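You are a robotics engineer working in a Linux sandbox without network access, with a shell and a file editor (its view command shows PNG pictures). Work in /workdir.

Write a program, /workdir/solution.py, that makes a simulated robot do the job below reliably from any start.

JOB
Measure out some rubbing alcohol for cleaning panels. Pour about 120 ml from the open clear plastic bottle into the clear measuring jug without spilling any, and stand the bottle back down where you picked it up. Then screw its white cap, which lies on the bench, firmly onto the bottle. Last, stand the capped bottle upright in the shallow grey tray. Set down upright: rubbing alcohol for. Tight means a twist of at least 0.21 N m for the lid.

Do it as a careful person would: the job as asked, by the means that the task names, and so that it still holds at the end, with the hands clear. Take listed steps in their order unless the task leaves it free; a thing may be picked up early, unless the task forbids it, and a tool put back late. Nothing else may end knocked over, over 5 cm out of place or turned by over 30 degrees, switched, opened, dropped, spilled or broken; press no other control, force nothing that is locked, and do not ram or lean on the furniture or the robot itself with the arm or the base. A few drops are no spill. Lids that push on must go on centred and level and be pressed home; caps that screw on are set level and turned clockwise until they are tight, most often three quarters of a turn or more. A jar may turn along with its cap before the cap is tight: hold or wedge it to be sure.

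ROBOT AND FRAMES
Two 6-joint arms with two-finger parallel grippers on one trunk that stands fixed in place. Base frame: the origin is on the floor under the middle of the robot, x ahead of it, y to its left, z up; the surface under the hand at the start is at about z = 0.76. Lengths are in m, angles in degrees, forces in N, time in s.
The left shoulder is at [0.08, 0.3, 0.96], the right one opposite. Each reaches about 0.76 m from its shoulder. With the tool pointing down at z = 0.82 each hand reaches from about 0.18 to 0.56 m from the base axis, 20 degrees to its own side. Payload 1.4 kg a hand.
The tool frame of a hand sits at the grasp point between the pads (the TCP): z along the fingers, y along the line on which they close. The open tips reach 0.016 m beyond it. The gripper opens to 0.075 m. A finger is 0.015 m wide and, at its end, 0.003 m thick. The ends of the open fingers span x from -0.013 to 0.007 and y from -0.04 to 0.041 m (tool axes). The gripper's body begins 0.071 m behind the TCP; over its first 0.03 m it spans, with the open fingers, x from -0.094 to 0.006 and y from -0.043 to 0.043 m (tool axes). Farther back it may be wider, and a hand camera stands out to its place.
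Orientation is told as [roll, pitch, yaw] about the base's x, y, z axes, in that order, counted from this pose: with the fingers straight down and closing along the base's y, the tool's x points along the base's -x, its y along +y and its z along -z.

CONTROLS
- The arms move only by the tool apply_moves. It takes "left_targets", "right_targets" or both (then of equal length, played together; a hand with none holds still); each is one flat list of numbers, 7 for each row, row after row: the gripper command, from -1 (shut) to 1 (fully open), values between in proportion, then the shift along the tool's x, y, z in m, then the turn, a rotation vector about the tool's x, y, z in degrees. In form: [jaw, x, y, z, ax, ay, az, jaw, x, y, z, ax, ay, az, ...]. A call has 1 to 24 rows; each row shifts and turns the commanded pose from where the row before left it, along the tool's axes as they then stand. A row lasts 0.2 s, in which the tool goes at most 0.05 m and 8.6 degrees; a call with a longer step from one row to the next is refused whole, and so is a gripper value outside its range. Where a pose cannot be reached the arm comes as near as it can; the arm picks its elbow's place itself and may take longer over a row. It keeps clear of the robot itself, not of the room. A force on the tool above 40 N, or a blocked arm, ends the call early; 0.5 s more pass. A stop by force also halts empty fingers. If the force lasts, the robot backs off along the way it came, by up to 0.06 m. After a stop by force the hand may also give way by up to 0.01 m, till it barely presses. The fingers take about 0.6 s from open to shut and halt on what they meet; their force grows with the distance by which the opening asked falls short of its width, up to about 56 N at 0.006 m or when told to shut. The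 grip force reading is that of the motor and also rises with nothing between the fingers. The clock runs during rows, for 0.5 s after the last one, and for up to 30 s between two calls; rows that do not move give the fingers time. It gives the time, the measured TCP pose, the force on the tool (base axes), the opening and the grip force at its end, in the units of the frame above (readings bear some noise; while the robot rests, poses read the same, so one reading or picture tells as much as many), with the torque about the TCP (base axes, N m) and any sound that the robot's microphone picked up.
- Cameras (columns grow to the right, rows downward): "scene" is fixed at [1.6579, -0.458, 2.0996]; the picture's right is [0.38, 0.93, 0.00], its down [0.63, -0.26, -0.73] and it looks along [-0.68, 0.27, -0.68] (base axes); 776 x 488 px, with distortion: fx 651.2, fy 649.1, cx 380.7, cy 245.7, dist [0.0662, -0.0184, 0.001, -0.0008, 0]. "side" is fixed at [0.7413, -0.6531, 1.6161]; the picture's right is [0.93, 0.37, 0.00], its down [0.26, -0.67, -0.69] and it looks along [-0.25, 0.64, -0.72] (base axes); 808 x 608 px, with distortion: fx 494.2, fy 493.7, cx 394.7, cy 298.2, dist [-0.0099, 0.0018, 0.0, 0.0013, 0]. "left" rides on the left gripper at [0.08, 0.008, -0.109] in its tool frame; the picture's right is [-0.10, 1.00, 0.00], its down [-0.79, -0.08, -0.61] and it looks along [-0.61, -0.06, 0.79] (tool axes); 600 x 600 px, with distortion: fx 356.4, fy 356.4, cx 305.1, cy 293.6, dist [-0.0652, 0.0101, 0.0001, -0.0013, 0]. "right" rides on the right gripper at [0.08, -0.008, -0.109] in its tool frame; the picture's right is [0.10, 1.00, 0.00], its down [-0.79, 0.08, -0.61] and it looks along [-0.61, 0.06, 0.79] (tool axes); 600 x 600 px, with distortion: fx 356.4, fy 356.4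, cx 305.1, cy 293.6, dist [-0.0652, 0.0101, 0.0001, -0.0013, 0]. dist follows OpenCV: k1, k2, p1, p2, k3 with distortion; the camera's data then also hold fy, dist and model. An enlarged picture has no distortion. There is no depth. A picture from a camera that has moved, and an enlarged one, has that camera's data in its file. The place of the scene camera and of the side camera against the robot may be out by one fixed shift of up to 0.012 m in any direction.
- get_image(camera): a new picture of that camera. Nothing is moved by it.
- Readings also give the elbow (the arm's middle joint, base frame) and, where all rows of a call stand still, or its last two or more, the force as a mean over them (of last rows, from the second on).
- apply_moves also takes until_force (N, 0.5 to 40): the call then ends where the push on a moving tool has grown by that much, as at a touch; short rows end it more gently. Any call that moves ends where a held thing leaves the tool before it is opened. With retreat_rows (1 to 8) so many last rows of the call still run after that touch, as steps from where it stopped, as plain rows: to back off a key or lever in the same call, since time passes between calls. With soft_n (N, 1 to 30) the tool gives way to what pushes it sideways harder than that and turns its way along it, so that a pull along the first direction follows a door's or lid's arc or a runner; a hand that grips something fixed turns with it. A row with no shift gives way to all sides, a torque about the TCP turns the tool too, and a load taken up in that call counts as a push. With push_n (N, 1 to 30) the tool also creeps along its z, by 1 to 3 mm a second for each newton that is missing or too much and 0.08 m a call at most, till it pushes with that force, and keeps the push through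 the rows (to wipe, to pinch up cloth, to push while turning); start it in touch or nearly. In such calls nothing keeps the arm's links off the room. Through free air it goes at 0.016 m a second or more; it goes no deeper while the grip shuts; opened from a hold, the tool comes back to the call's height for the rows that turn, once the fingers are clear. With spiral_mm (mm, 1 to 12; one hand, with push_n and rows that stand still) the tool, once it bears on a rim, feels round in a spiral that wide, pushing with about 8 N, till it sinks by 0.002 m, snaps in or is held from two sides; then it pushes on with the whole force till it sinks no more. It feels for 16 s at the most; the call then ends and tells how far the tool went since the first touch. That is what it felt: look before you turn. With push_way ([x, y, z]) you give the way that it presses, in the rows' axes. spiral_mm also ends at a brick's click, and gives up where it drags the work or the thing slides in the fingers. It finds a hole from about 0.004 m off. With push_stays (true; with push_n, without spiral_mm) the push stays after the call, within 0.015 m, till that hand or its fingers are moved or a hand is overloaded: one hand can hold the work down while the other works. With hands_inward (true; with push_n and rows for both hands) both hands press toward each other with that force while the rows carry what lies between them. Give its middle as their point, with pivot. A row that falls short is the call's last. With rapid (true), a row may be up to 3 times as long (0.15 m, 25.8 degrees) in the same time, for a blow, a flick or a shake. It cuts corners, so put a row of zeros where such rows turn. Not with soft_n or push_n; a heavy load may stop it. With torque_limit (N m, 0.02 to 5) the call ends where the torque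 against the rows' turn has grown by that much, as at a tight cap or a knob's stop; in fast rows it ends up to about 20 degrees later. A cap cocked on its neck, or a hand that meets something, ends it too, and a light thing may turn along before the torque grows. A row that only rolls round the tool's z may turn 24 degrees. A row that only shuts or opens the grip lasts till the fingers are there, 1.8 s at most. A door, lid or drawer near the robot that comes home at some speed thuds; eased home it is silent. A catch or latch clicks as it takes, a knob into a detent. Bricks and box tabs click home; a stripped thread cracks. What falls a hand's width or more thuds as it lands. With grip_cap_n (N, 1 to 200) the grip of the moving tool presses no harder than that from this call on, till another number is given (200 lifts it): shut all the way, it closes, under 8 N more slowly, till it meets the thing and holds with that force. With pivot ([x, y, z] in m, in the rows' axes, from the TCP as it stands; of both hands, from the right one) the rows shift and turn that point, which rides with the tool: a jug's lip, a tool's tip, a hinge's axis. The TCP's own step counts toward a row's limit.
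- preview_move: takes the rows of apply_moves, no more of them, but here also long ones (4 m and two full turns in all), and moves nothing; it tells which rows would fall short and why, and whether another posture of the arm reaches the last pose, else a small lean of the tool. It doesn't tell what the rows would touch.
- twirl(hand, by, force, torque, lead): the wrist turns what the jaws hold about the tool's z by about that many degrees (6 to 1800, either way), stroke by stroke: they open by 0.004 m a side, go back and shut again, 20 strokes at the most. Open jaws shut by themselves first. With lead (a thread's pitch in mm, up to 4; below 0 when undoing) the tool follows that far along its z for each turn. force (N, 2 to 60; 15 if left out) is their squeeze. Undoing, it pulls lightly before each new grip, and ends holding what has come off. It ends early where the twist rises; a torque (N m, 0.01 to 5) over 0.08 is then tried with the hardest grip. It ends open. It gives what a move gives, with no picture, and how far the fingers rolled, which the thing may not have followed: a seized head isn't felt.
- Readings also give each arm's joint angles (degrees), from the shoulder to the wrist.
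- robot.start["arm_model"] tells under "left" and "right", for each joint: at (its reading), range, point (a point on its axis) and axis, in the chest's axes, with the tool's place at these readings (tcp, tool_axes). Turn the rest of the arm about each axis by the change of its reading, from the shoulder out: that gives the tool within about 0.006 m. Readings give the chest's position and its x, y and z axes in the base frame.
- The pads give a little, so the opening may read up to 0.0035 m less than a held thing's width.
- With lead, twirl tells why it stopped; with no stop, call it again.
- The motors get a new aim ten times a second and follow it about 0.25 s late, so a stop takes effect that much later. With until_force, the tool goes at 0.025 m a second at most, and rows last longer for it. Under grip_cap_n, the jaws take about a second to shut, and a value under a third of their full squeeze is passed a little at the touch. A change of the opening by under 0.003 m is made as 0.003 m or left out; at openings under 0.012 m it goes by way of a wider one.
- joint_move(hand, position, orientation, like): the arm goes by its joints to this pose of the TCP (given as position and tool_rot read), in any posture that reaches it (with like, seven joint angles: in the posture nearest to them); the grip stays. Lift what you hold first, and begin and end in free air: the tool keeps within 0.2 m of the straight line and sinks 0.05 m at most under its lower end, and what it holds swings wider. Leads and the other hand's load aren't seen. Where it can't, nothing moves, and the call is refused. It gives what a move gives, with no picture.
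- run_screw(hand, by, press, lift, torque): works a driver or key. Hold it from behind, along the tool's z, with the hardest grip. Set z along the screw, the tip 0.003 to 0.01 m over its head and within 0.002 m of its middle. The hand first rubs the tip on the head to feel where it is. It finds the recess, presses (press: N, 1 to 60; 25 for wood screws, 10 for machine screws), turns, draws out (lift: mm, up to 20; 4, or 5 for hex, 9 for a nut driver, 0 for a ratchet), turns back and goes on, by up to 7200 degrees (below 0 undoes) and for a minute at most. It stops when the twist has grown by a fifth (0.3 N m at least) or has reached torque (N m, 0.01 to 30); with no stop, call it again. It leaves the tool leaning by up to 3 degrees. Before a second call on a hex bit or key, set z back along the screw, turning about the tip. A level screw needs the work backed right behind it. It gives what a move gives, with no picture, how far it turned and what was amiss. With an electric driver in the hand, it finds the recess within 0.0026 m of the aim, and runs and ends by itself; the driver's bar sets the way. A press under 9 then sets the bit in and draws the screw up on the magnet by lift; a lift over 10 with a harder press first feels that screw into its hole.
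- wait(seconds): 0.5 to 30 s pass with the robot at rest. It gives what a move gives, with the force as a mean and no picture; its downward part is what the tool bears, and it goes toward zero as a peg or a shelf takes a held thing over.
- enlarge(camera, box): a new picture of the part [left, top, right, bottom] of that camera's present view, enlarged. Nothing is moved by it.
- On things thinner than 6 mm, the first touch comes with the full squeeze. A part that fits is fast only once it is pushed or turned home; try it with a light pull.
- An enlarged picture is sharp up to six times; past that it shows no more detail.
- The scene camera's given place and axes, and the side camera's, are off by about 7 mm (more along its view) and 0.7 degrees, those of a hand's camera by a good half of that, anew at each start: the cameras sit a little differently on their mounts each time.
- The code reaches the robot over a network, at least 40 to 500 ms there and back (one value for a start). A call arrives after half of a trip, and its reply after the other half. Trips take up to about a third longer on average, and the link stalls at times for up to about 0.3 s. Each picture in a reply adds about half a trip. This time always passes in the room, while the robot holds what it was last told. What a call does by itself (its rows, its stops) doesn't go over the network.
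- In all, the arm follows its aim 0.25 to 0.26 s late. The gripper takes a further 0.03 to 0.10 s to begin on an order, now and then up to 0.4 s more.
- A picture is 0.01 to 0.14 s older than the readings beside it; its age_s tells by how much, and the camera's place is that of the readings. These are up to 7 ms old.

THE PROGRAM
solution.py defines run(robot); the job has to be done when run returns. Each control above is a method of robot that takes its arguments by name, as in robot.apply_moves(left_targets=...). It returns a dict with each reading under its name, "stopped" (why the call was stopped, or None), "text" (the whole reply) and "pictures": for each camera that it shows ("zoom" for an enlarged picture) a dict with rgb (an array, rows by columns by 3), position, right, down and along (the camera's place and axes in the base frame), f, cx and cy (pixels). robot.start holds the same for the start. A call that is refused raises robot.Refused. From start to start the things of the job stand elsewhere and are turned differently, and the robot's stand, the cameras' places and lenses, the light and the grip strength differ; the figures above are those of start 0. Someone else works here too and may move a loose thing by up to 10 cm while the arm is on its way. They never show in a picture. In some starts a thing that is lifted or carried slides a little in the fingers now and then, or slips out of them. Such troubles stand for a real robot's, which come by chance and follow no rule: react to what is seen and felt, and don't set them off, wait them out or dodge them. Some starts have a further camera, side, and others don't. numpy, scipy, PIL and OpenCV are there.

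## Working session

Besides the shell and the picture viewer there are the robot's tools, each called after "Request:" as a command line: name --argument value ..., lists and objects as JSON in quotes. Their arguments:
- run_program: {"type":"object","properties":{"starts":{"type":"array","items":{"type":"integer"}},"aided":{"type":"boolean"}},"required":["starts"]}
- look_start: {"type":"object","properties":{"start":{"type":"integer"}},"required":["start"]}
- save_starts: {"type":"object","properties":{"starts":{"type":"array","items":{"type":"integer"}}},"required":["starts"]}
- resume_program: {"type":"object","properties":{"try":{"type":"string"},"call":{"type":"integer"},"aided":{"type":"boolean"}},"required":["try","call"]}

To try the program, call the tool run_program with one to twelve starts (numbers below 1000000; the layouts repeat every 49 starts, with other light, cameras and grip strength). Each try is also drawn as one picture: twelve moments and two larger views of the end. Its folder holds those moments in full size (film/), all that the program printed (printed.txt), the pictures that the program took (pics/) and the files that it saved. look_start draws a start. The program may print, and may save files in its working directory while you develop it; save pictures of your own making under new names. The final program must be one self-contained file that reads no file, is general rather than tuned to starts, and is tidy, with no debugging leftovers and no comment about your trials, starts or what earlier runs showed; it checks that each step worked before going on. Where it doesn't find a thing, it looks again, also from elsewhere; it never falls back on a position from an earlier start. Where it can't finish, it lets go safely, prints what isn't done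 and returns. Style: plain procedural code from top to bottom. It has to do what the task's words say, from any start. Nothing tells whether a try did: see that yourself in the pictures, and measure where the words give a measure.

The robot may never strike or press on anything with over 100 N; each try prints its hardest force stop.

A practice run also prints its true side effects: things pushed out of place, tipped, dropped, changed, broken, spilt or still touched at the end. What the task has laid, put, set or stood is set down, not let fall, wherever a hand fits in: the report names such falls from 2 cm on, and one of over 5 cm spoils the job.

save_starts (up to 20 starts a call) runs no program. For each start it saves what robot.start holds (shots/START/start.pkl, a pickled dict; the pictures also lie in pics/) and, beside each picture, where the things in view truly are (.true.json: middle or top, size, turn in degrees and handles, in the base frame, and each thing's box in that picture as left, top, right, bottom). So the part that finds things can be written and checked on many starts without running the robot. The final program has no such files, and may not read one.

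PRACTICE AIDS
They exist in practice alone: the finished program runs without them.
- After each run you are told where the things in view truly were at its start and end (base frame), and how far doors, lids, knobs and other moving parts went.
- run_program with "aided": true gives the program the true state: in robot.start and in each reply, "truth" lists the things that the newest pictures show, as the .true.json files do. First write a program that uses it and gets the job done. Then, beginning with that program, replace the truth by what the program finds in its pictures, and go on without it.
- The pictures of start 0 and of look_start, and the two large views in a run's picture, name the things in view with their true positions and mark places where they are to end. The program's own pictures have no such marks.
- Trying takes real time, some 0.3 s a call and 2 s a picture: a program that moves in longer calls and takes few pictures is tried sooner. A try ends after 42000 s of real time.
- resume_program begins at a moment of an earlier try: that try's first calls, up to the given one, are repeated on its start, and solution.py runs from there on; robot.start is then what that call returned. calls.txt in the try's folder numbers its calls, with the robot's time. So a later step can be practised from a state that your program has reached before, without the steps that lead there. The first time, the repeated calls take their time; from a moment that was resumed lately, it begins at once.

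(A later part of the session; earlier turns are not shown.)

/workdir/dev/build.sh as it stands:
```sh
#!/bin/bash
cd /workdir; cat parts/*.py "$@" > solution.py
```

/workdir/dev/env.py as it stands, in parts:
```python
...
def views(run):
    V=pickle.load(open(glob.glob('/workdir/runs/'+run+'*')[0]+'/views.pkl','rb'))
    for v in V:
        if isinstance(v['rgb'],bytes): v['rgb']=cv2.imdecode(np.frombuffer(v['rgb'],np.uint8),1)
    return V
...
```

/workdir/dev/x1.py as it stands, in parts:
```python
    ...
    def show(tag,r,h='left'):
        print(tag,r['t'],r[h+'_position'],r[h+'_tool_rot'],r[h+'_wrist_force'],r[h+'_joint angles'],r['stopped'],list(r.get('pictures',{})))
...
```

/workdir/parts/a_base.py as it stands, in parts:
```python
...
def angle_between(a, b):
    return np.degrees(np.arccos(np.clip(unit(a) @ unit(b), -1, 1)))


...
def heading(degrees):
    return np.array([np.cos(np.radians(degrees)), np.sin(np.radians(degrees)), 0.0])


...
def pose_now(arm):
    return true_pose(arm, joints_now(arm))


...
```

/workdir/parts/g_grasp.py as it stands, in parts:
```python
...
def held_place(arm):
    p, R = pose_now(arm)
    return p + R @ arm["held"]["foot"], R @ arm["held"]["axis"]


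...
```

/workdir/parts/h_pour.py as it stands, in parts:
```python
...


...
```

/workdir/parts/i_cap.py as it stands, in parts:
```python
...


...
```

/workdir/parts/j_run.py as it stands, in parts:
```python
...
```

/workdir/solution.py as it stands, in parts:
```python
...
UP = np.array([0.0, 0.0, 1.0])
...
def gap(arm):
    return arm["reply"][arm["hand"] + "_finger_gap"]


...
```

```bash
            raise Setback(f"the {arm['hand']} hand cannot reach where it has to go")
        command(arm, joint_line(arm, arm["sent"], unloaded + held["free_lead"], 0.005, 1.0))
        stands, axis = held_place(arm)
        if stands[2] < foot[2] + 0.003:
            break
    if stands[2] > foot[2] + 0.01 or angle_between(axis, UP) > 8:
        raise Setback(f"the {held['name']} does not stand yet")
    arm["held"] = None
    room[held["name"]] = {"foot": np.r_[stands[:2], foot[2]], "azimuth": 0.0}
    set_jaw(arm, PICKS[held["name"]][1])
    back_out(arm, room, held["name"])
E
cat > parts/h_pour.py <<'E'


# ---------------------------------------------------------------- pouring

# For each tilt of the bottle: the height of its lip over the jug's rim, and how far the lip lies beyond the
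# jug's middle. Whatever runs down the outside of the bottle drips into the jug.
TILTS = [0, 30, 45, 60, 70, 80, 90, 115]
LIP_HEIGHTS = [0.187, 0.177, 0.157, 0.127, 0.1, 0.074, 0.053, 0.048]
LIP_SHIFTS = [0.0, 0.025, 0.04, 0.025, 0.006, 0.0, -0.002, -0.004]
MOST_TILT = 110


def pouring_pose(grip, jug, way, tilt):
    """The hand's pose with the bottle tilted over the jug. A way is the azimuths of the tilt and of the hand."""
    toward = heading(way[0])
    lip = jug + (JUG_RIM + np.interp(tilt, TILTS, LIP_HEIGHTS)) * UP + np.interp(tilt, TILTS, LIP_SHIFTS) * toward
    axis = turn(np.cross(UP, toward), tilt) @ UP
    return holding_pose(grip, way[1], lip - LIP * axis, axis)


def plan_pour(arm, room, grip):
    """A way in which this hand can tilt the bottle over the jug, or None."""
    jug = room["jug"]["foot"]
    radial = bearing(jug - arm["points"][0])

    def options():
        for across in (75, 60, 90, 105, 45):
            for sense in (-arm["side"], arm["side"]):
                way = (radial + sense * across, radial + sense * (across - 42))
                poses = [pouring_pose(grip, jug, way, tilt) for tilt in range(0, MOST_TILT + 1, 10)]
                postures = postures_along(arm, poses, spare=5)
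                if postures:
                    yield clearance(arm, room, postures, "bottle"), way

    return first_good(options(), 0.008, 0.002)


def tilt_bottle(arm, jug, way, tilt, rate):
    """Tilt the bottle from where it is, at so many degrees a second."""
    now = angle_between(held_place(arm)[1], UP)
    tilts = np.linspace(now, tilt, int(np.ceil(abs(tilt - now) / (0.2 * rate))) + 1)[1:]
    follow(arm, [pouring_pose(arm["held"], jug, way, each) for each in tilts])


def wall_shades(view, foot):
    """The jug's near wall, unrolled: rows from its floor up in steps of a quarter of a millimetre."""
    depth, angle = np.mgrid[-0.002:0.036:0.00025, -60:60:120j]
    radius, angle = 0.048 + 0.0735 * depth, np.radians(angle + bearing(view["C"] - foot))
    points = foot + np.stack([radius * np.cos(angle), radius * np.sin(angle), JUG_FLOOR + depth], -1)
    return shade_at(view, project(view, points), 1.0).mean(-1)


def volume_in(view, empty, foot):
    """How much is in the jug. Through the wall the liquid shows as a bright band; a thin layer reads as 0."""
    profile = np.median(wall_shades(view, foot) - wall_shades(empty, foot), axis=1)
    rows = np.arange(20, len(profile) - 10)
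    steps = np.array([profile[row - 6:row].mean() - profile[row:row + 6].mean() for row in rows])
    depth = (rows[steps.argmax()] - 0.5) * 0.00025 - 0.002
    return 1e6 * np.pi * depth * (0.048 + 0.037 * depth) ** 2 if steps.max() > 0.04 else 0.0


def look_at_jug(watcher, gauge):
    view = look_closely(watcher, gauge["foot"] + 0.025 * UP, 0.075)
    return view["time"], volume_in(view, gauge["empty"], gauge["foot"])


def let_flow(arm, jug, way, gauge, volume, tilt):
    """Keep the bottle tilted until the dose is about to be in the jug. Returns the tilt at which it ended."""
    tilt_bottle(arm, jug, way, tilt, 16)
    readings, changed = [], arm["reply"]["t"]
    while True:
        when, seen = look_at_jug(arm["other"], gauge)
        readings.append((when, max(seen, volume)))
        times, volumes = np.array([each for each in readings if each[0] > when - 2.5 and each[1] > 0] or [(when, 0)]).T
        rate = np.clip(np.polyfit(times - when, volumes, 1)[0], 0, 30) if np.ptp(times) > 0.5 else 10.0
        level = np.mean(volumes + rate * (when - times))
        if level + rate * 1.1 > DOSE:
            return tilt
        if when > changed + 1.2 and (level == 0 or rate < (10 if level < 85 else 4)):
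            if tilt >= MOST_TILT:
                return tilt
            tilt = min(tilt + 3, MOST_TILT)
            tilt_bottle(arm, jug, way, tilt, 10)
            changed = arm["reply"]["t"]


def pour(arms, room, job):
    """Pour the dose into the jug, while the other hand's camera watches the level."""
    arm = next((arm for arm in arms if arm["held"]), None)
    if arm is None:
        able = [arm for arm in arms if plan_grasp(arm, room, "bottle", POURING_GRIPS) and plan_pour(arm, room, POURING_GRIPS[0])]
        if not able:
            raise Setback("neither hand can both take the bottle and tilt it over the jug")
        arm = able[0]
        job["home"] = pick_up(arm, room, "bottle", POURING_GRIPS)
    watcher, jug = arm["other"], room["jug"]["foot"]
    way = plan_pour(arm, room, arm["held"])
    if way is None:
        raise Setback("the hand cannot tilt the bottle over the jug")
    go_to(arm, room, pouring_pose(arm["held"], jug, way, 0))
    check_held(arm)
    go(watcher, room, viewing_posture(watcher, room, "jug"))
    if not still_there(watcher, room, "jug"):
        raise Setback("the jug has been moved")
    tilt_bottle(arm, jug, way, 60, 20)
    settle(arm, pouring_pose(arm["held"], jug, way, 60), 0.003)
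    empty = look_closely(watcher, room["jug"]["foot"] + 0.025 * UP, 0.075)
    gauge = {"empty": empty, "foot": fit_outline(empty, "jug foot", room["jug"]["foot"], UP, [0.005, 0.008, 0.003, 0, 0],
                                                 [0.002, 0.002, 0.0015, 0.001, 0.001])[0]}
    tilt, volume = 90, 0.0
    for _ in range(3):
        tilt = let_flow(arm, jug, way, gauge, volume, tilt) - 3
        tilt_bottle(arm, jug, way, 50, 35)
        wait(arm, 2)
        volume = look_at_jug(watcher, gauge)[1]
        if volume > DOSE - 9:
            break
    tilt_bottle(arm, jug, way, 0, 25)
    wait(arm, 1)
    go(watcher, room, rest_posture(watcher))
    print(f"About {volume:.0f} ml are in the jug.")


def stand_back(arms, room, job):
    """Stand the bottle where it was picked up."""
    arm = next((arm for arm in arms if arm["held"]), None)
    set_down(arm, room, job["home"]["foot"], job["home"]["azimuth"])
    go(arm, room, rest_posture(arm))
E
cat > parts/i_cap.py <<'E'


# ---------------------------------------------------------------- capping
# One hand holds the bottle in the air between the arms; the other faces it and turns the cap in strokes.

STATION = np.array([0.40, 0.0, 0.822])      # the bottle's foot
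STROKE = 60                                 # degrees
TWIST = 0.3                                 # N m


def see_neck(capper):
    """Find the bottle's collar with the capper's camera. Returns the view."""
    holder = capper["other"]
    foot, axis = held_place(holder)
    view = look_closely(capper, foot + LIP * axis, 0.042)
    foot, axis, score = fit_outline(view, "collar", foot, axis, [0.008, 0.008, 0.006, 0, 0],
                                    [0.004, 0.003, 0.002, 0.0012, 0.0008, 0.0006, 0.0006])
    if score < SURE["collar"]:
        raise Setback("the bottle's neck is not where the hand expects it")
    note_held(holder, foot, axis)
    return view


def see_cap(capper, foot, axis):
    """The cap's foot and axis, and its offset from the bottle's axis and height over the bottle's foot."""
    view = see_neck(capper)
    foot, axis, score = fit_outline(view, "near cap", foot, axis, [0.003, 0.004, 0.004, 0.04, 0.06],
                                    [0.003, 0.002, 0.0012, 0.0008, 0.0006, 0.0006])
    if score < SURE["near cap"]:
        raise Setback("the cap is not where the hand expects it")
    bottle, upright = held_place(capper["other"])
    height = (foot - bottle) @ upright
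    return foot, axis, np.linalg.norm(foot - bottle - height * upright), height


def over_neck(capper, grip, azimuth, height):
    foot, axis = held_place(capper["other"])
    return holding_pose(grip, azimuth, foot + height * axis, axis)


def swivel(arm, point, axis, degrees, step, sink=0.0, **options):
    """Turn the hand about an axis through a point, counterclockwise from above. Returns whether it met a stop."""
    p, R = pose_now(arm)
    parts = np.linspace(0, 1, int(np.ceil(abs(degrees) / step)) + 1)[1:]
    return follow(arm, [(point + turn(axis, degrees * k) @ (p - point) - sink * k * axis, turn(axis, degrees * k) @ R)
                        for k in parts], **options)


def hand_azimuth(arm):
    return bearing(np.cross(pose_now(arm)[1][:, 1], UP))


def seat_cap(capper, azimuth):
    """Set the cap level over the neck and give it a first turn. Returns whether it has sunk onto the neck."""
    held = capper["held"]
    for height in (0.016, 0.005, 0.005, 0.005):
        settle(capper, over_neck(capper, held, azimuth, LIP + height), 0.0007)
        foot, axis, offset, _ = see_cap(capper, *held_place(capper))
        note_held(capper, foot, axis)
        if height < 0.01 and offset < 0.0008:
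            break
    free_lead = lead_now(capper)
    for height in (LIP + 0.002, LIP - 0.001, LIP - 0.005, CAP_HOME):
        move(capper, over_neck(capper, held, azimuth, height), 0.002)
    swivel(capper, *held_place(capper), -STROKE, 3, 0.003, torque_limit=TWIST)
    command(capper, joint_line(capper, capper["sent"], joints_now(capper) + free_lead, 0.003, 1.0))
    foot, axis, offset, height = see_cap(capper, *held_place(capper))
    note_held(capper, foot, axis)
    if height < CAP_HOME + 0.006:
        return True
    swivel(capper, foot, axis, azimuth - hand_azimuth(capper), 5)
    move(capper, over_neck(capper, held, azimuth, LIP + 0.016), 0.004)
    return False


def tighten(capper, azimuth):
    """Turn the cap on the neck clockwise, stroke by stroke, until it has stopped the hand twice running."""
    holder, stops = capper["other"], 0
    for _ in range(16):
        foot, axis = held_place(holder)
        set_jaw(capper, 0.05)
        swivel(capper, foot, axis, azimuth - hand_azimuth(capper), 7)
        foot, axis = held_place(holder)
        height = see_cap(capper, foot + (CAP_HOME + 0.001) * axis, axis)[3]
        if stops == 2:
            return
        settle(capper, over_neck(capper, CAP_GRIPS[0], azimuth, height), 0.0015)
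        set_jaw(capper, 0, grip_cap_n=32)
        if abs(gap(capper) - 0.031) > 0.003:
            raise Setback("the fingers did not close on the cap")
        stopped = swivel(capper, *held_place(holder), -STROKE, 3, 0.0005, torque_limit=TWIST)
        stops = stops + 1 if stopped else 0
    raise Setback("the cap does not get tight")


def screw_cap(arms, room, job):
    """Screw the cap onto the bottle."""
    capper, holder = arms
    side = capper["side"]
    azimuth = STROKE / 2 - 80 * side
    if holder["held"] is None:
        job["home"] = pick_up(holder, room, "bottle", HOLDING_GRIPS)
    if capper["held"] is None:
        go_to(holder, room, holding_pose(holder["held"], 55 * side, STATION + [0, -0.22 * side, 0.01]))
        pick_up(capper, room, "cap", CAP_GRIPS)
    go_to(capper, room, holding_pose(capper["held"], azimuth, STATION + (LIP + 0.05) * UP - 0.07 * heading(azimuth)))
    go_to(holder, room, holding_pose(holder["held"], 100 * side, STATION))
    check_held(holder)
    settle(holder, holding_pose(holder["held"], 100 * side, STATION), 0.002)
    move(capper, over_neck(capper, capper["held"], azimuth, LIP + 0.025))
    if not any(seat_cap(capper, azimuth) for _ in range(4)):
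        raise Setback("the cap does not go onto the neck")
    capper["held"] = None
    tighten(capper, azimuth)
    back_out(capper, room, None)
    go(capper, room, rest_posture(capper))
E
cat > parts/j_run.py <<'E'


# ---------------------------------------------------------------- the tray, and the job as a whole

def plan_tray(arm, room, grip):
    """A spot near the middle of the tray, and an azimuth with which the hand clears its rim; or None."""
    middle = room["tray"]["foot"] + TRAY_FLOOR * UP
    radial = bearing(middle - arm["points"][0])

    def options():
        for shift in (0, 0.02, -0.02, 0.035, -0.035, 0.05, -0.05):
            for azimuth in radial + np.array([0, 15, -15, 30, -30, 45, -45, 60, -60]):
                foot = middle + shift * heading(azimuth)
                way = postures_along(arm, [holding_pose(grip, azimuth, foot + z * UP) for z in (CARRY, 0)], spare=4)
                if way:
                    yield clearance(arm, room, way, "bottle"), (foot, azimuth)

    return first_good(options(), 0.016, 0.004)


def stand_in_tray(arms, room, job):
    """Stand the capped bottle in the tray."""
    arm = next((arm for arm in arms if arm["held"]), None)
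    plan = plan_tray(arm, room, arm["held"])
    go_to(arm, room, holding_pose(arm["held"], plan[1], plan[0] + CARRY * UP))
    go(arm["other"], room, viewing_posture(arm["other"], room, "tray"))
    if not still_there(arm["other"], room, "tray"):
        raise Setback("the tray has been moved")
    set_down(arm, room, *plan)
    for each in arms:
        go(each, room, rest_posture(each))


def rise(arms, room, job):
    """Lift both hands clear of whatever stands on the bench."""
    for arm in arms:
        p = pose_now(arm)[0]
        above = (np.r_[p[:2], BENCH + 0.275], aim(bearing(p - arm["points"][0]), 62))
        play(arm, joint_line(arm, joints_now(arm), joints_for(arm, above)))


def regroup(arms, room):
    """After a setback, take the empty hands out of the way."""
    for arm in arms:
        if arm["held"] is None:
            set_jaw(arm, JAW)
            if clearance(arm, room, [joints_now(arm)]) < 0.02:
                back_out(arm, room, None)
            go(arm, room, rest_posture(arm))


STEPS = [(pour, "pouring 120 ml into the jug"), (stand_back, "standing the bottle back"),
         (screw_cap, "screwing the cap on"), (stand_in_tray, "standing the bottle in the tray")]


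def run(robot):
    arms = [make_arm(robot, "left"), make_arm(robot, "right")]
    arms[0]["other"], arms[1]["other"] = arms[1], arms[0]
    room, job = {}, {}
    rise(arms, room, job)
    for step, words in STEPS:
        for attempt in range(4):
            try:
                if attempt:
                    regroup(arms, room)
                survey(arms, room)
                step(arms, room, job)
                break
            except (Setback, robot.Refused) as setback:
                print(f"While {words}: {setback}.")
        else:
            print("Not done:", words)
            return
    print("The job is done.")
E
sed -i 's/^SURE = .*/SURE = {"bottle": 0.25, "cap": 0.38, "jug": 0.22, "tray": 0.33,     # the least scores that count as seen\n        "near bottle": 0.05, "near cap": 0.2, "collar": 0.2}/' parts/e_find.py
cat > dev/t_plan.py <<'E'
exec(open('/workdir/dev/env.py').read())
def put(arm,q):
    p,R=chain(arm,q)[:2]; r=dict(arm['reply']); h=arm['hand']
    r[h+'_position']=p; r[h+'_tool_rot']=Rotation.from_matrix(R@TOOL_DOWN.T).as_euler('xyz',degrees=True); r[h+'_joint angles']=np.insert(q,2,0)
    arm['reply']=arm['other']['reply']=r; arm['sent']=q
def jaw(arm,g): arm['reply']=arm['other']['reply']={**arm['reply'],arm['hand']+'_finger_gap':g}
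LOG=[]
def play(arm,way,**o):
    c=clearance(arm,ROOM,way); t=max(angle_between(true_pose(arm,q)[1]@arm['held']['axis'],UP) for q in way) if arm['held'] else 0
    LOG.append('%d/%.0f%s'%(len(way),c*1000,'/t%.0f'%t if t>5 else '')); put(arm,way[-1])
def settle(*a,**k): pass
def mkroom(s):
    T=true_things(s); F=feet(T)
    return {n:{'foot':F[n],'azimuth':T[k]['yaw'] if n in('jug','tray') else 0} for n,k in (('bottle','rubb'),('cap','lid'),('jug','meas'),('tray','tray'))}
def fakepick(arm,room,name,grips):
    jaw(arm,PICKS[name][1]); go(arm,room,viewing_posture(arm,room,name))
    grip,az=plan_grasp(arm,room,name,grips); foot=room[name]['foot']
    go_to(arm,room,front_pose(name,grip,az,foot)); put(arm,joints_for(arm,holding_pose(grip,az,foot)))
    LOG.append('[%s g%d %+.0f c%.0f]'%(name[0],[g is grip for g in grips].index(True),az-bearing(foot-arm['points'][0]),1000*clearance(arm,room,[joints_now(arm)],name)))
    del room[name]; arm['held']={**grip,'name':name}; jaw(arm,PICKS[name][0]); put(arm,joints_for(arm,holding_pose(grip,az,foot+CARRY*UP))); return foot,az
def fakedown(arm,room,foot,az):
    go_to(arm,room,holding_pose(arm['held'],az,foot+CARRY*UP)); put(arm,joints_for(arm,holding_pose(arm['held'],az,foot))); arm['held']=None; jaw(arm,JAW)
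    room['bottle']={'foot':foot,'azimuth':0}; back_out(arm,room,'bottle')
def dry(s,room=None):
    global ROOM
    L,R=fake(0); ROOM=room=room or mkroom(s); LOG.clear(); t=time.time()
    put(L,rest_posture(L)); put(R,rest_posture(R))
    try:
        foot,az=fakepick(L,room,'bottle',POURING_GRIPS); way=plan_pour(L,room,L['held']); j=room['jug']['foot']
        LOG.append('{w%.0f c%.0f}'%(way[0]-bearing(j-L['points'][0]),1000*clearance(L,room,postures_along(L,[pouring_pose(L['held'],j,way,t) for t in range(0,111,5)]))))
        go_to(L,room,pouring_pose(L['held'],j,way,0)); go(R,room,viewing_posture(R,room,'jug')); C=camera_at(R,pose_now(R))[0]
        LOG.append('{d%.2f a%.0f c%.0f}'%(np.linalg.norm(C-j),bearing(j-C),1000*clearance(L,{},postures_along(L,[pouring_pose(L['held'],j,way,t) for t in range(0,111,10)]))))
        go(R,room,rest_posture(R)); fakedown(L,room,foot,az); go(L,room,rest_posture(L))
        fakepick(R,room,'bottle',HOLDING_GRIPS); go_to(R,room,holding_pose(R['held'],55,STATION+[0,-.22,.01])); fakepick(L,room,'cap',CAP_GRIPS)
        go_to(L,room,holding_pose(L['held'],-50,STATION+(LIP+.05)*UP-.07*heading(-50))); go_to(R,room,holding_pose(R['held'],100,STATION))
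        put(L,joints_for(L,over_neck(L,L['held'],-50,CAP_HOME))); L['held']=None; jaw(L,.05); back_out(L,room,None); go(L,room,rest_posture(L))
        f,az=plan_tray(R,room,R['held']); LOG.append('[t %.0f %+.0f]'%(1000*(f-room['tray']['foot'])@heading(az),az-bearing(f-R['points'][0])))
        go_to(R,room,holding_pose(R['held'],az,f+CARRY*UP)); go(L,room,viewing_posture(L,room,'tray')); fakedown(R,room,f,az); go(L,room,rest_posture(L)); go(R,room,rest_posture(R))
    except Exception as e: LOG.append('!!!! %r line %d'%(e,e.__traceback__.tb_lineno))
    print(s,' '.join(LOG),'%.0fs'%(time.time()-t),flush=True)
if __name__=='__main__':
    for s in (map(int,sys.argv[1:]) if sys.argv[1:] else range(49)): dry(s)
E
python3 dev/t_plan.py
```

```text
0 11/91 13/21 [b g0 +0 c30] {w-75 c13} 26/27 24/142 {d0.43 a51 c78} 24/150 26/28 7/6 16/27 18/91 14/35 [b g0 +0 c29] 32/37/t6 19/91 3/30 [c g0 +0 c20] 15/90 14/36 9/8 15/90 [t -20 -0] 31/44/t12 20/115 1/57 7/6 20/142 16/35 2s
1 18/91 13/27 [b g0 +0 c30] {w-75 c13} 32/27 22/171 {d0.43 a52 c89} 22/171 28/29 7/6 19/27 15/91 14/35 [b g0 +0 c27] 17/37/t6 19/89 3/30 [c g0 +0 c20] 15/90 14/40 9/8 15/90 [t 35 -14] 37/32/t16 24/71 1/59 9/6 24/81 13/22 2s
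2 19/91 14/25 [b g0 +20 c28] {w-75 c13} 28/27/t5 16/171 {d0.43 a52 c106} 16/171 25/22/t5 7/5 26/29 12/91 14/24 [b g0 +0 c29] 24/37/t6 19/59 3/30 [c g0 +0 c20] 14/61 14/38 9/8 15/90 [t 35 -14] 35/33/t16 24/65 1/60 9/6 24/63 14/45 2s
3 12/91 13/22 [b g0 +0 c30] {w-75 c13} 24/27 20/146 {d0.43 a51 c99} 20/153 24/27 7/6 19/27 14/91 14/33 [b g0 +0 c29] 29/37/t6 22/68 3/30 [c g0 +0 c20] 17/73 14/37 9/8 15/90 [t -20 -16] 32/35/t17 21/76 1/58 7/6 21/104 18/34 1s
4 21/81 7/32 [b g0 +0 c30] {w-75 c13} 28/27 15/171 {d0.43 a47 c105} 15/171 28/30 7/6 28/30 11/91 14/34 [b g0 +0 c29] 12/75/t6 21/58 5/20 [c g0 +0 c20] 15/37 14/61 9/8 15/90 [t -20 +47] 36/31 31/130 1/57 7/6 31/130 16/41 2s
5 20/91 14/25 [b g0 -20 c21] {w-75 c13} 32/27 19/169 {d0.43 a53 c104} 19/169 32/30 7/5 24/29 11/91 14/24 [b g0 -10 c28] 24/37/t7 18/50 3/30 [c g0 +0 c20] 14/90 14/38 9/8 15/90 [t -20 +16] 33/58/t7 24/115 1/58 8/6 24/123 13/37 2s
6 21/91 13/26 [b g0 -10 c20] {w-75 c13} 29/27 15/145 {d0.43 a49 c107} 15/151 29/30 7/5 27/29 9/91 15/29 [b g0 +0 c29] 8/51/t6 23/73 3/30 [c g0 +0 c20] 15/71 14/38 9/8 15/90 [t -20 -47] 42/44/t32 25/51 1/51 9/6 25/51 17/27 2s
7 8/91 14/17 [b g0 +0 c30] {w-75 c13} 27/27 28/161 {d0.43 a59 c77} 28/171 27/28 7/6 15/24 21/91 14/35 [b g0 +0 c29] 28/31/t6 18/91 3/30 [c g0 +0 c20] 14/90 14/36 9/8 15/90 [t 35 +41] 16/32 21/136 1/59 8/6 21/161 10/33 1s
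8 17/91 13/27 [b g0 +0 c30] {w-75 c13} 31/27 22/171 {d0.43 a54 c95} 22/171 28/25 7/6 23/29 15/91 14/35 [b g0 +0 c29] 27/59/t6 17/55 6/20 [c g0 +10 c20] 17/41 14/61 9/8 15/90 [t -20 +0] 34/46/t12 22/95 1/57 7/6 22/120 17/39 2s
9 8/91 13/20 [b g0 +0 c30] {w-75 c13} 27/27 29/158 {d0.43 a58 c73} 29/163 27/28 7/6 15/26 21/91 14/35 [b g0 -20 c29] 38/42/t9 15/91 3/30 [c g0 +0 c20] 13/89 14/35 9/8 15/90 [t 35 +55] 16/33 22/128 1/59 8/6 22/162 12/44 2s
10 20/91 14/27 [b g0 +30 c23] {w-75 c13} 28/27/t7 13/160 {d0.43 a52 c115} 13/162 28/31/t7 7/5 29/29 11/91 14/34 [b g0 +0 c29] 11/50/t6 21/51 4/15 [c g0 +50 c14] 14/25/t6 14/8 9/8 15/90 [t 35 +28] 25/21 27/109 1/57 9/6 27/109 12/28 2s
11 20/102 7/32 [b g0 +0 c30] {w-75 c13} 30/27 21/171 {d0.43 a48 c86} 21/171 29/32 7/6 22/29 15/91 14/30 [b g0 +0 c29] 18/34/t6 22/73 3/30 [c g0 +0 c20] 20/91 14/38 9/8 15/90 [t -20 +16] 35/47/t8 24/127 1/57 7/6 24/144 16/37 2s
12 22/91 13/27 [b g0 +0 c16] {w-75 c13} 26/27 14/148 {d0.43 a47 c108} 14/153 26/30 7/6 28/30 10/91 14/32 [b g0 +0 c29] 10/51/t6 22/53 4/16 [c g0 +50 c16] 15/26/t6 14/16 9/8 15/90 [t 35 -14] 41/20/t16 28/68 1/60 8/6 28/73 17/39 2s
13 19/91 13/26 [b g0 +0 c17] {w-75 c13} 30/27 17/143 {d0.43 a49 c104} 17/151 30/28 7/6 25/29 10/91 14/30 [b g0 +0 c29] 9/51/t6 19/54 3/30 [c g0 +0 c20] 14/47 14/53 9/8 15/90 [t 35 -14] 41/32/t16 28/69 1/61 8/6 28/74 17/39 2s
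14 13/88 13/24 [b g0 +0 c30] {w-75 c13} 26/27 20/171 {d0.43 a56 c104} 20/171 26/28 7/6 19/28 16/91 14/34 [b g0 -10 c19] 29/38/t7 18/58 3/30 [c g0 +0 c20] 14/90 14/38 9/8 15/90 [t -20 -0] 33/43/t12 22/112 1/58 8/6 22/117 14/38 2s
15 12/91 13/24 [b g0 +0 c30] {w-75 c13} 31/27 27/142 {d0.43 a58 c80} 27/148 26/23 7/6 18/28 18/91 16/36 [b g0 -40 c29] 33/51/t14 16/75 7/30 [c g0 -40 c19] 13/51 14/27 9/8 15/90 [t -20 -16] 27/41/t17 14/115 1/58 7/6 14/141 18/33 2s
16 9/91 13/21 [b g0 +0 c30] {w-75 c13} 19/27 22/171 {d0.43 a53 c92} 22/171 19/28 7/6 15/26 21/91 14/36 [b g0 +0 c29] 28/37/t6 22/68 3/30 [c g0 +0 c20] 17/86 14/38 9/8 15/90 [t -20 +0] 35/40/t12 25/97 1/57 8/6 25/110 14/38 2s
17 16/82 13/26 [b g0 +0 c30] {w-75 c13} 24/27 17/150 {d0.43 a51 c104} 17/150 24/28 7/6 22/29 14/91 18/37 [b g0 -50 c27] 30/39/t18 18/34 3/30 [c g0 +0 c20] 14/90 14/37 9/8 15/90 [t -20 +16] 30/55/t7 22/118 1/58 8/6 22/132 13/37 2s
18 16/76 13/23 [b g0 +10 c30] {w-75 c13} 25/27 15/162 {d0.43 a55 c114} 15/162 25/28 7/5 23/28 11/91 15/29 [b g0 -20 c29] 25/43/t9 21/54 !!!! TypeError('cannot unpack non-iterable NoneType object') line 34 1s
19 26/85 7/19 [b g0 +0 c30] {w-75 c13} 29/27 13/167 {d0.43 a53 c121} 13/167 29/30 7/6 34/30 5/91 16/25 [b g0 +20 c27] 6/59 23/60 3/30 [c g0 +0 c20] 18/35 14/30 9/8 15/90 [t 35 -14] 46/29/t16 32/47 1/47 9/6 32/60 14/24 2s
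20 23/91 12/28 [b g0 +0 c30] {w-75 c13} 31/27 15/146 {d0.43 a49 c107} 15/147 29/28 7/6 30/30 8/91 15/29 [b g0 +0 c29] 8/69/t6 23/66 3/21 [c g0 +0 c20] 15/20 14/61 9/8 15/90 [t -20 +31] 46/49 33/122 1/57 7/6 33/137 15/38 2s
21 23/101 7/31 [b g0 -20 c28] {w-75 c13} 32/27 17/149 {d0.43 a47 c104} 17/155 31/33 7/5 29/29 9/91 14/33 [b g0 +0 c29] 11/59/t6 21/53 3/30 [c g0 +0 c20] 15/69 14/61 9/8 15/90 [t -20 -62] 44/50/t45 28/60 1/58 8/6 28/39 22/31 2s
22 12/74 13/20 [b g0 +10 c30] {w-75 c13} 24/27 17/164 {d0.43 a59 c111} 17/164 24/27 7/5 19/26 15/91 14/19 [b g0 +0 c29] 29/46/t6 18/32 3/30 [c g0 +0 c20] 13/55 14/37 9/8 15/90 [t 35 +55] 17/33 24/109 1/60 8/6 24/142 10/44 2s
23 16/90 13/25 [b g0 +10 c30] {w-75 c13} 26/27 17/152 {d0.43 a55 c106} 17/157 26/29 7/5 22/28 15/91 14/34 [b g0 +10 c29] 17/51 21/34 3/30 [c g0 +0 c20] 14/80 14/54 9/8 15/90 [t -20 +31] 43/54 31/123 1/58 7/6 31/123 15/37 2s
24 18/91 15/25 [b g0 +30 c30] {w-75 c13} 28/27/t8 15/166 {d0.43 a56 c113} 15/166 25/26/t8 7/5 27/29 11/91 14/27 [b g0 +0 c17] 24/37/t6 19/62 5/25 [c g0 +0 c20] 13/42 14/38 9/8 15/90 [t -20 +47] 26/39 26/138 1/58 7/6 26/157 10/32 2s
25 13/91 13/24 [b g0 +0 c30] {w-75 c13} 32/27 27/150 {d0.43 a58 c82} 27/160 28/29 7/6 19/28 16/91 14/34 [b g0 -10 c29] 30/38/t7 21/58 3/30 [c g0 +0 c20] 15/69 14/38 9/8 15/90 [t 35 +27] 30/49 22/127 1/58 9/6 22/117 11/23 2s
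26 22/91 13/26 [b g0 +10 c30] {w-75 c13} 25/27 14/171 {d0.43 a43 c105} 14/171 25/28 7/5 28/29 10/91 14/32 [b g0 +0 c29] 10/72/t6 22/53 3/30 [c g0 +0 c20] 15/51 14/61 9/8 15/90 [t -20 +16] 45/41/t7 32/98 1/57 7/6 32/122 16/36 2s
27 9/91 13/19 [b g0 +0 c30] {w-75 c13} 21/27 22/171 {d0.43 a54 c96} 22/171 21/28 7/6 15/26 19/91 14/35 [b g0 +0 c29] 24/31/t6 18/80 3/30 [c g0 +0 c20] 14/90 14/38 9/8 15/90 [t -20 -0] 32/44/t12 22/115 1/58 8/6 22/118 14/38 2s
28 10/91 13/21 [b g0 +0 c30] {w-75 c13} 26/27 26/171 {d0.43 a57 c83} 26/171 26/27 7/6 16/27 19/91 14/35 [b g0 +0 c29] 24/31/t6 19/91 3/30 [c g0 +0 c20] 15/90 14/38 9/8 15/90 [t -20 +0] 31/45/t12 21/114 1/57 8/6 21/124 14/38 1s
29 18/91 13/24 [b g0 +0 c30] {w-75 c13} 31/27 17/145 {d0.43 a53 c106} 17/153 31/28 7/6 24/28 9/91 17/29 [b g0 +30 c29] 7/64 21/85 3/30 [c g0 +0 c20] 14/84 14/61 9/8 15/90 [t -20 -47] 41/57/t27 25/86 1/57 7/6 25/64 17/31 2s
30 21/91 7/31 [b g0 -10 c30] {w-75 c13} 27/27 17/167 {d0.43 a42 c87} 17/167 27/30 7/5 27/30 13/91 14/31 [b g0 -10 c22] 25/37/t7 22/68 3/30 [c g0 +0 c20] 17/86 14/38 9/8 15/90 [t -20 +0] 35/40/t12 24/99 1/57 7/6 24/121 16/34 2s
31 14/91 13/25 [b g0 +0 c30] {w-75 c13} 37/27 28/143 {d0.43 a64 c84} 28/170 33/37 7/6 19/29 17/91 14/35 [b g0 +0 c20] 21/33/t6 16/91 3/30 [c g0 +0 c20] 14/89 14/38 9/8 15/90 [t -20 +16] 33/57/t7 24/115 1/57 8/6 24/122 13/37 2s
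32 18/91 13/25 [b g0 +0 c30] {w-75 c13} 28/27 16/145 {d0.43 a49 c105} 16/154 28/27 7/6 24/28 9/91 16/25 [b g0 +20 c29] 8/68 21/70 3/30 [c g0 +0 c20] 14/67 14/61 9/8 15/90 [t -20 +31] 45/52 33/114 1/57 7/6 33/134 15/38 2s
33 19/91 13/27 [b g0 +0 c30] {w-75 c13} 33/27 21/171 {d0.43 a49 c88} 21/171 29/30 7/6 25/29 11/91 14/31 [b g0 -10 c26] 23/37/t8 19/83 3/30 [c g0 +0 c20] 15/90 14/38 9/8 15/90 [t 35 +28] 32/44 22/144 1/60 8/6 22/144 14/31 2s
34 19/91 13/27 [b g0 +0 c30] {w-75 c13} 29/27 19/171 {d0.43 a50 c101} 19/171 29/29 7/6 25/30 14/91 14/35 [b g0 +0 c29] 15/36/t6 19/53 3/30 [c g0 +0 c20] 16/59 14/39 9/8 15/90 [t 35 +28] 35/44 26/122 1/58 9/6 26/130 14/31 2s
35 23/76 7/32 [b g0 +0 c30] {w-75 c13} 23/27 12/171 {d0.43 a32 c97} 12/171 23/28 7/6 30/30 8/91 14/30 [b g0 +0 c29] 9/46/t6 21/51 3/30 [c g0 +50 c20] 15/39/t6 14/52 9/8 15/90 [t -20 +16] 39/46/t7 29/105 1/57 7/6 29/120 16/34 2s
36 13/78 13/23 [b g0 +0 c30] {w-75 c13} 24/27 18/163 {d0.43 a55 c105} 18/163 24/28 7/6 19/28 15/91 15/33 [b g0 +20 c29] 18/52 18/43 3/30 [c g0 +0 c20] 14/89 14/53 9/8 15/90 [t -20 +32] 30/36 28/122 1/57 7/6 28/129 14/38 1s
37 14/91 13/24 [b g0 +0 c30] {w-75 c13} 31/27 25/144 {d0.43 a54 c80} 25/158 28/27 7/6 20/28 14/91 14/33 [b g0 +0 c27] 16/45/t6 21/58 3/30 [c g0 +0 c20] 15/69 14/53 9/8 15/90 [t -20 -63] 43/50/t47 26/70 1/57 7/6 26/23 26/29 2s
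38 14/91 13/25 [b g0 +0 c30] {w-75 c13} 27/27 21/153 {d0.43 a54 c101} 21/161 27/28 7/6 20/28 15/91 14/34 [b g0 -20 c29] 29/37/t9 21/58 3/30 [c g0 +0 c20] 15/69 14/38 9/8 15/90 [t 35 +27] 31/47 23/122 1/60 9/6 23/116 11/23 1s
39 17/79 15/25 [b g0 +30 c26] {w-75 c13} 25/26/t7 16/152 {d0.43 a51 c105} 16/158 25/26/t7 7/5 25/29 13/91 14/34 [b g0 +0 c29] 14/44/t6 19/54 3/24 [c g0 +0 c20] 14/37 14/52 9/8 15/90 [t -20 +16] 38/57/t7 27/112 1/57 8/6 27/118 14/37 2s
40 14/59 7/15 [b g2 +40 c15] {w-75 c8} 21/27/t11 15/136 {d0.43 a51 c100} 15/142 21/31/t11 10/5 19/43 16/91 15/35 [b g0 +30 c17] 20/36 20/55 6/20 [c g0 +10 c17] 14/32 14/28 9/8 15/90 [t -20 +63] 11/27 15/115 1/58 8/6 15/115 14/46 2s
41 22/91 13/27 [b g0 +0 c30] {w-75 c13} 29/27 14/171 {d0.43 a51 c110} 14/171 28/24 7/6 28/30 9/91 14/32 [b g0 +0 c29] 10/52/t6 20/55 4/16 [c g0 +20 c16] 14/28 14/54 9/8 15/90 [t 35 -14] 42/32/t16 28/67 1/58 9/6 28/82 14/29 2s
42 10/91 13/22 [b g0 +0 c30] {w-75 c13} 22/27 25/171 {d0.43 a53 c80} 25/171 22/28 7/6 16/27 21/91 14/36 [b g0 +0 c29] 27/37/t6 18/91 3/30 [c g0 +0 c20] 14/90 14/38 9/8 15/90 [t -20 +0] 35/42/t12 25/96 1/57 8/6 25/109 14/38 1s
43 23/91 13/26 [b g0 +10 c27] {w-75 c13} 36/27 17/171 {d0.43 a49 c104} 17/171 32/41 7/5 30/29 7/91 15/27 [b g0 +0 c29] 7/68/t6 21/56 3/30 [c g0 +0 c20] 15/69 14/61 9/8 15/90 [t -20 +0] 43/37/t12 28/104 1/58 7/6 28/131 17/39 2s
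44 11/91 13/22 [b g0 +0 c30] {w-75 c13} 21/27 21/171 {d0.43 a50 c89} 21/171 21/28 7/6 16/27 19/91 14/35 [b g0 +0 c29] 24/31/t6 19/81 3/30 [c g0 +0 c20] 15/90 14/36 9/8 15/90 [t -20 -31] 33/47/t21 20/66 1/57 7/6 20/97 20/37 2s
45 20/91 13/26 [b g0 +0 c23] {w-75 c13} 28/27 15/167 {d0.43 a47 c105} 15/170 28/28 7/6 26/29 8/91 15/27 [b g0 +0 c29] 8/48/t6 21/81 3/30 [c g0 +0 c20] 14/81 14/52 9/8 15/90 [t 35 -28] 43/58/t20 28/63 1/58 9/6 28/61 14/25 2s
46 13/78 15/24 [b g0 +30 c30] {w-75 c13} 23/27/t8 18/150 {d0.43 a56 c105} 18/150 23/27/t8 7/5 21/28 18/91 14/35 [b g0 -20 c20] 32/51/t9 18/35 3/30 [c g0 +0 c20] 14/79 14/35 9/8 15/90 [t -20 +16] 29/56/t7 21/120 1/58 8/6 21/133 12/37 1s
47 21/88 7/32 [b g0 +20 c30] {w-75 c13} 30/27 16/171 {d0.43 a49 c105} 16/171 28/35 7/5 29/29 11/91 14/34 [b g0 +0 c29] 12/35/t6 22/33 3/30 [c g0 +0 c20] 15/85 14/50 9/8 15/90 [t 35 -14] 38/32/t16 25/67 1/59 8/6 25/76 16/39 2s
48 12/91 13/21 [b g0 +0 c30] {w-75 c13} 26/27 21/171 {d0.43 a52 c93} 21/171 26/28 7/6 18/26 14/91 14/32 [b g0 +0 c29] 18/32/t6 22/68 3/30 [c g0 +0 c20] 17/86 14/38 9/8 15/90 [t -20 -0] 36/39/t12 26/90 1/58 8/6 26/107 14/38 1s
```

```bash
cd /workdir && cat > dev/x_log.py <<'E'


# ---- dev logging
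import pickle, sys
np.set_printoptions(precision=4,suppress=True,linewidth=220)
VIEWS=[]; FITS=[]; ARMS={}; TRACE=[]; T0=time.time()
def tr(arm):
    return {t['name'][:3]:t for t in arm['reply'].get('truth',[]) if 'centre' in t}
def brief(arm):
    T=tr(arm); return ' '.join('%s%s/%s/%d'%(k[0].upper(),np.array(T[k]['centre']),T[k]['tilt'],T[k]['yaw']) for k in ('rub','lid') if k in T)
def stack(n=5):
    f=sys._getframe(2); o=[]
    while f and len(o)<n:
        nm=f.f_code.co_name
        if nm=='run' or nm=='_run': break
        if not nm.startswith('<') and nm not in('look_closely','wrapped'): o.append(nm)
        f=f.f_back
    return o
_look=look
def look(arm,box=None):
    v=_look(arm,box); ARMS[arm['hand']]=arm
    v['tag']='<'.join(stack(4)); v['truth']=tr(arm); v['pose']=pose_now(arm); v['i']=len(VIEWS); v['held']=arm['held'] and dict(arm['held']); VIEWS.append(v); return v
_fit=fit_outline
def fit_outline(view,name,foot,axis,spans,reaches):
    r=_fit(view,name,foot,axis,spans,reaches)
    FITS.append(dict(i=view['i'],name=name,foot=foot,axis=axis,spans=spans,reaches=reaches,out=r))
    print('  fit',view['i'],name,view['tag'],'%.1f'%view['time'],'d',((r[0]-foot)*1000).round(1),'lean %.1f'%angle_between(r[1],axis),'sc %.2f'%r[2]); return r
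_find=find
def find(views,name,near=None):
    r=_find(views,name,near); T=tr(ARMS[views[-1]['hand']]); k={'bottle':'rub','cap':'lid','jug':'mea','tray':'tra'}[name]
    e=''
    if r and k in T:
        c=np.array(T[k]['centre'])-(.014*heading(T[k]['yaw']) if k=='mea' else 0); e='err %s'%((r['foot']-c)[:2]*1000).round()
    print('  find',name,len(views),r and r['foot'],e,'moved %.0f'%(1000*np.linalg.norm(r['foot']-near['foot'])) if r and near else ''); return r
_take=take_reply; LAST={}
def take_reply(arm,reply):
    arm['reply']=reply; T=tr(arm); ARMS[arm['hand']]=arm
    TRACE.append((reply['t'],arm['hand'],stack(4),{k:v for k,v in reply.items() if k not in('pictures','text')},arm['sent'].copy(),{a['hand']:(pose_now({**a,'reply':reply}),a['held'] and a['held']['name']) for a in (arm,arm['other'])}))
    if reply['stopped']: print('  STOP',reply['t'],stack(4),reply['stopped'])
    for k in reply:
        if 'sound' in k or 'hear' in k: print('  SOUND',reply['t'],reply[k])
    holding={a['held']['name'][:3].replace('bot','rub').replace('cap','lid'):a for a in (arm,arm['other']) if a['held'] and 'foot' in a['held']}
    for k,t in T.items():
        c=np.array(t['centre'])
        if k in holding:
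            p,R=pose_now({**holding[k],'reply':reply}); c=R.T@(c-p); key=k+holding[k]['hand']
            for o in [o for o in LAST if o.startswith(k) and o!=key]: del LAST[o]
            if key in LAST and np.linalg.norm(c-LAST[key])>.004: print('  SLID',reply['t'],k,((c-LAST[key])*1000).round(),stack(4))
            LAST[key]=c
        else:
            for o in [o for o in LAST if o.startswith(k) and o!=k]: del LAST[o]
            if k in LAST and np.linalg.norm(c-LAST[k])>.004 and not (k=='lid' and c[2]>.85): print('  MOVED',reply['t'],k,((c-LAST[k])*1000).round(),t['tilt'],stack(5))
            LAST[k]=c
    return _take(arm,reply)
def logged(name,show=lambda a,r:''):
    f=globals()[name]
    def wrapped(*a,**k):
        r=f(*a,**k); arm=a[0] if isinstance(a[0],dict) else a[0][0]; h=arm['hand']; rp=arm['reply']
        print(name,h[0],'t',rp['t'],'(%d)'%(time.time()-T0),show(a,r),brief(arm),'gap',gap(arm),rp[h+'_finger_force']); return r
    globals()[name]=wrapped
for n in ('pick_up','set_down','back_out','seat_cap','tighten','pour'): logged(n)
logged('set_jaw',lambda a,r:'%.3f p %s'%(a[1],pose_now(a[0])[0]))
logged('swivel',lambda a,r:'%.0f az %.0f stop %s tq %s %s'%(a[3],hand_azimuth(a[0]),r,a[0]['reply'][a[0]['hand']+'_torque'][2],a[0]['reply'][a[0]['other']['hand']+'_torque'][2]))
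logged('see_cap',lambda a,r:'off %.1f h %.1f lean %.1f'%(r[2]*1000,r[3]*1000,angle_between(r[1],held_place(a[0]['other'])[1])))
logged('tilt_bottle',lambda a,r:'%.0f -> %.1f'%(a[3],angle_between(held_place(a[0])[1],UP)))
_laj=look_at_jug
def look_at_jug(w,g):
    r=_laj(w,g); print('  jug',VIEWS[-1]['i'],'%.2f %.1f'%r); VIEWS[-1]['gauge']=(g['empty']['i'],g['foot']); return r
_run=run
def run(robot):
    try: _run(robot)
    finally:
        for v in VIEWS:
            v.pop('shades',0); v['rgb']=cv2.imencode('.jpg',v['rgb'],[1,97])[1].tobytes(); v['free']=cv2.imencode('.png',v['free'])[1].tobytes()
        pickle.dump((VIEWS,FITS,TRACE,{h:{k:v for k,v in a.items() if k not in('robot','other','reply')} for h,a in ARMS.items()}),open('log.pkl','wb'))
E
cat > dev/x_dry.py <<'E'
def let_flow(arm,jug,way,gauge,volume,tilt):
    tilt_bottle(arm,jug,way,66,16); return 66
def look_at_jug(w,g): return 0,120
E
python3 - <<'E'
p='/workdir/parts/j_run.py'; s=open(p).read()
s=s.replace("radial + np.array([0, 15, -15, 30, -30, 45, -45, 60, -60])","radial - arm[\"side\"] * np.array([0, 15, -15, 30, 45, 60, -30])")
s=s.replace("STEPS = [(pour, \"pouring 120 ml into the jug\"), (stand_back, \"standing the bottle back\"),\n         (screw_cap, \"screwing the cap on\"), (stand_in_tray, \"standing the bottle in the tray\")]\n\n\n","")
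s=s.replace("    for step, words in STEPS:","    steps = [(pour, \"pouring 120 ml into the jug\"), (stand_back, \"standing the bottle back\"),\n             (screw_cap, \"screwing the cap on\"), (stand_in_tray, \"standing the bottle in the tray\")]\n    for step, words in steps:")
open(p,'w').write(s)
E
dev/build.sh dev/x_log.py dev/x_dry.py && python3 -c "import solution"
```

```text
(no output)
```

Request:
run_program --starts '[0,1,22]' --aided true

```text
start 0: the program crashed; ended at 5 s after 4 calls; force stops 0; side effects: none; picture: runs/015_start0/film.png
truly, at the start (base frame, m): rubbing alcohol bottle middle [0.474, 0.085, 0.839], turned -140.0 degrees; measuring jug middle [0.569, 0.324, 0.832], turned -126.0 degrees; tray for finished work top [0.5, -0.27, 0.764], turned -90.0 degrees; tray for finished work middle [0.5, -0.27, 0.777], turned -90.0 degrees; lid middle [0.48, -0.03, 0.768], turned -90.0 degrees; press plug middle [0.715, -0.25, 0.814], turned -180.0 degrees
truly, at the end (base frame, m): rubbing alcohol bottle middle [0.474, 0.085, 0.839], turned -140.0 degrees; measuring jug middle [0.569, 0.324, 0.832], turned -126.0 degrees; tray for finished work top [0.5, -0.27, 0.764], turned -90.0 degrees; tray for finished work middle [0.5, -0.27, 0.777], turned -90.0 degrees; press plug middle [0.715, -0.25, 0.814], turned -180.0 degrees; lid middle [0.48, -0.03, 0.768], turned -90.0 degrees
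Traceback (most recent call last):
  File "solution.py", line 1421, in run
    try: _run(robot)
         ~~~~^^^^^^^
  File "solution.py", line 1342, in run
    survey(arms, room)
    ~~~~~~^^^^^^^^^^^^
  File "solution.py", line 850, in survey
    own.append(look_at_bench(arm))
               ~~~~~~~~~~~~~^^^^^
  File "solution.py", line 435, in look_at_bench
    view = look(arm)
  File "solution.py", line 1371, in look
    v=_look(arm,box); ARMS[arm['hand']]=arm
  File "solution.py", line 421, in look
    free=np.ones(view["rgb"].shape[:2], np.uint8), time=reply["t"] - picture["age_s"])
                                                        ~~~~~^^^^^
KeyError: 't'

start 1: the program crashed; ended at 6 s after 4 calls; force stops 0; side effects: none; picture: runs/015_start1/film.png
truly, at the start (base frame, m): rubbing alcohol bottle middle [0.604, -0.034, 0.839], turned 32.0 degrees; measuring jug middle [0.521, 0.322, 0.832], turned 162.0 degrees; tray for finished work top [0.489, -0.359, 0.764], turned 6.0 degrees; tray for finished work middle [0.489, -0.359, 0.777], turned 6.0 degrees; lid middle [0.48, -0.03, 0.768], turned -90.0 degrees; press plug middle [0.715, -0.25, 0.814], turned -180.0 degrees
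truly, at the end (base frame, m): rubbing alcohol bottle middle [0.604, -0.034, 0.839], turned 32.0 degrees; measuring jug middle [0.521, 0.322, 0.832], turned 162.0 degrees; tray for finished work top [0.489, -0.359, 0.764], turned 6.0 degrees; tray for finished work middle [0.489, -0.359, 0.777], turned 6.0 degrees; press plug middle [0.715, -0.25, 0.814], turned -180.0 degrees; lid middle [0.48, -0.03, 0.768], turned -90.0 degrees
Traceback (most recent call last):
  File "solution.py", line 1421, in run
    try: _run(robot)
         ~~~~^^^^^^^
  File "solution.py", line 1342, in run
    survey(arms, room)
    ~~~~~~^^^^^^^^^^^^
  File "solution.py", line 850, in survey
    own.append(look_at_bench(arm))
               ~~~~~~~~~~~~~^^^^^
  File "solution.py", line 435, in look_at_bench
    view = look(arm)
  File "solution.py", line 1371, in look
    v=_look(arm,box); ARMS[arm['hand']]=arm
  File "solution.py", line 421, in look
    free=np.ones(view["rgb"].shape[:2], np.uint8), time=reply["t"] - picture["age_s"])
                                                        ~~~~~^^^^^
KeyError: 't'

start 22: the program crashed; ended at 5 s after 4 calls; force stops 0; side effects: none; picture: runs/015_start22/film.png
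truly, at the start (base frame, m): rubbing alcohol bottle middle [0.452, 0.025, 0.839], turned 107.0 degrees; measuring jug middle [0.357, 0.225, 0.832], turned -176.0 degrees; tray for finished work top [0.416, -0.298, 0.764], turned 94.0 degrees; tray for finished work middle [0.416, -0.298, 0.777], turned 94.0 degrees; press plug middle [0.615, -0.2, 0.814], turned -180.0 degrees; press cord middle [0.688, 0.084, 0.855]; lid middle [0.38, 0.02, 0.768], turned -90.0 degrees; dog transfer middle [0.804, 0.398, 0.887], its own corners [[0.689, 0.48, 0.89], [0.776, 0.259, 0.887], [0.919, 0.315, 0.887], [0.833, 0.536, 0.887]], 100% lying open; long non-stick sheet middle [0.82, 0.388, 0.862], its own corners [[0.616, 0.58, 0.764], [0.616, 0.196, 0.764], [1.083, 0.196, 0.886], [1.083, 0.58, 0.884]], 85% lying open; torn paper scrap middle [0.769, 0.104, 0.76], its own corners [[0.698, 0.128, 0.76], [0.721, 0.064, 0.76], [0.833, 0.094, 0.76], [0.828, 0.132, 0.76]], 100% lying open; short non-stick sheet middle [0.842, 0.361, 0.874], its own corners [[0.669, 0.553, 0.78], [0.669, 0.169, 0.78], [1.086, 0.169, 0.886], [1.086, 0.553, 0.886]], 86% lying open; printed metal plaque middle [0.807, 0.056, 0.761], turned -88.0 degrees; sponge middle [0.6, -0.66, 0.776]; butcher paper middle [0.91, 0.401, 0.887], its own corners [[0.698, 0.597, 0.888], [0.729, 0.169, 0.889], [1.106, 0.208, 0.887], [1.096, 0.631, 0.873]], 100% lying open; magnet pack middle [0.8, 0.025, 0.765], turned -89.0 degrees
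truly, at the end (base frame, m): rubbing alcohol bottle middle [0.452, 0.025, 0.839], turned 107.0 degrees; measuring jug middle [0.357, 0.225, 0.832], turned -176.0 degrees; tray for finished work top [0.416, -0.298, 0.764], turned 94.0 degrees; tray for finished work middle [0.416, -0.298, 0.777], turned 94.0 degrees; press plug middle [0.615, -0.2, 0.814], turned -180.0 degrees; lid middle [0.38, 0.02, 0.768], turned -90.0 degrees; press cord middle [0.688, 0.084, 0.855]
Traceback (most recent call last):
  File "solution.py", line 1421, in run
    try: _run(robot)
         ~~~~^^^^^^^
  File "solution.py", line 1342, in run
    survey(arms, room)
    ~~~~~~^^^^^^^^^^^^
  File "solution.py", line 850, in survey
    own.append(look_at_bench(arm))
               ~~~~~~~~~~~~~^^^^^
  File "solution.py", line 435, in look_at_bench
    view = look(arm)
  File "solution.py", line 1371, in look
    v=_look(arm,box); ARMS[arm['hand']]=arm
  File "solution.py", line 421, in look
    free=np.ones(view["rgb"].shape[:2], np.uint8), time=reply["t"] - picture["age_s"])
                                                        ~~~~~^^^^^
KeyError: 't'
```

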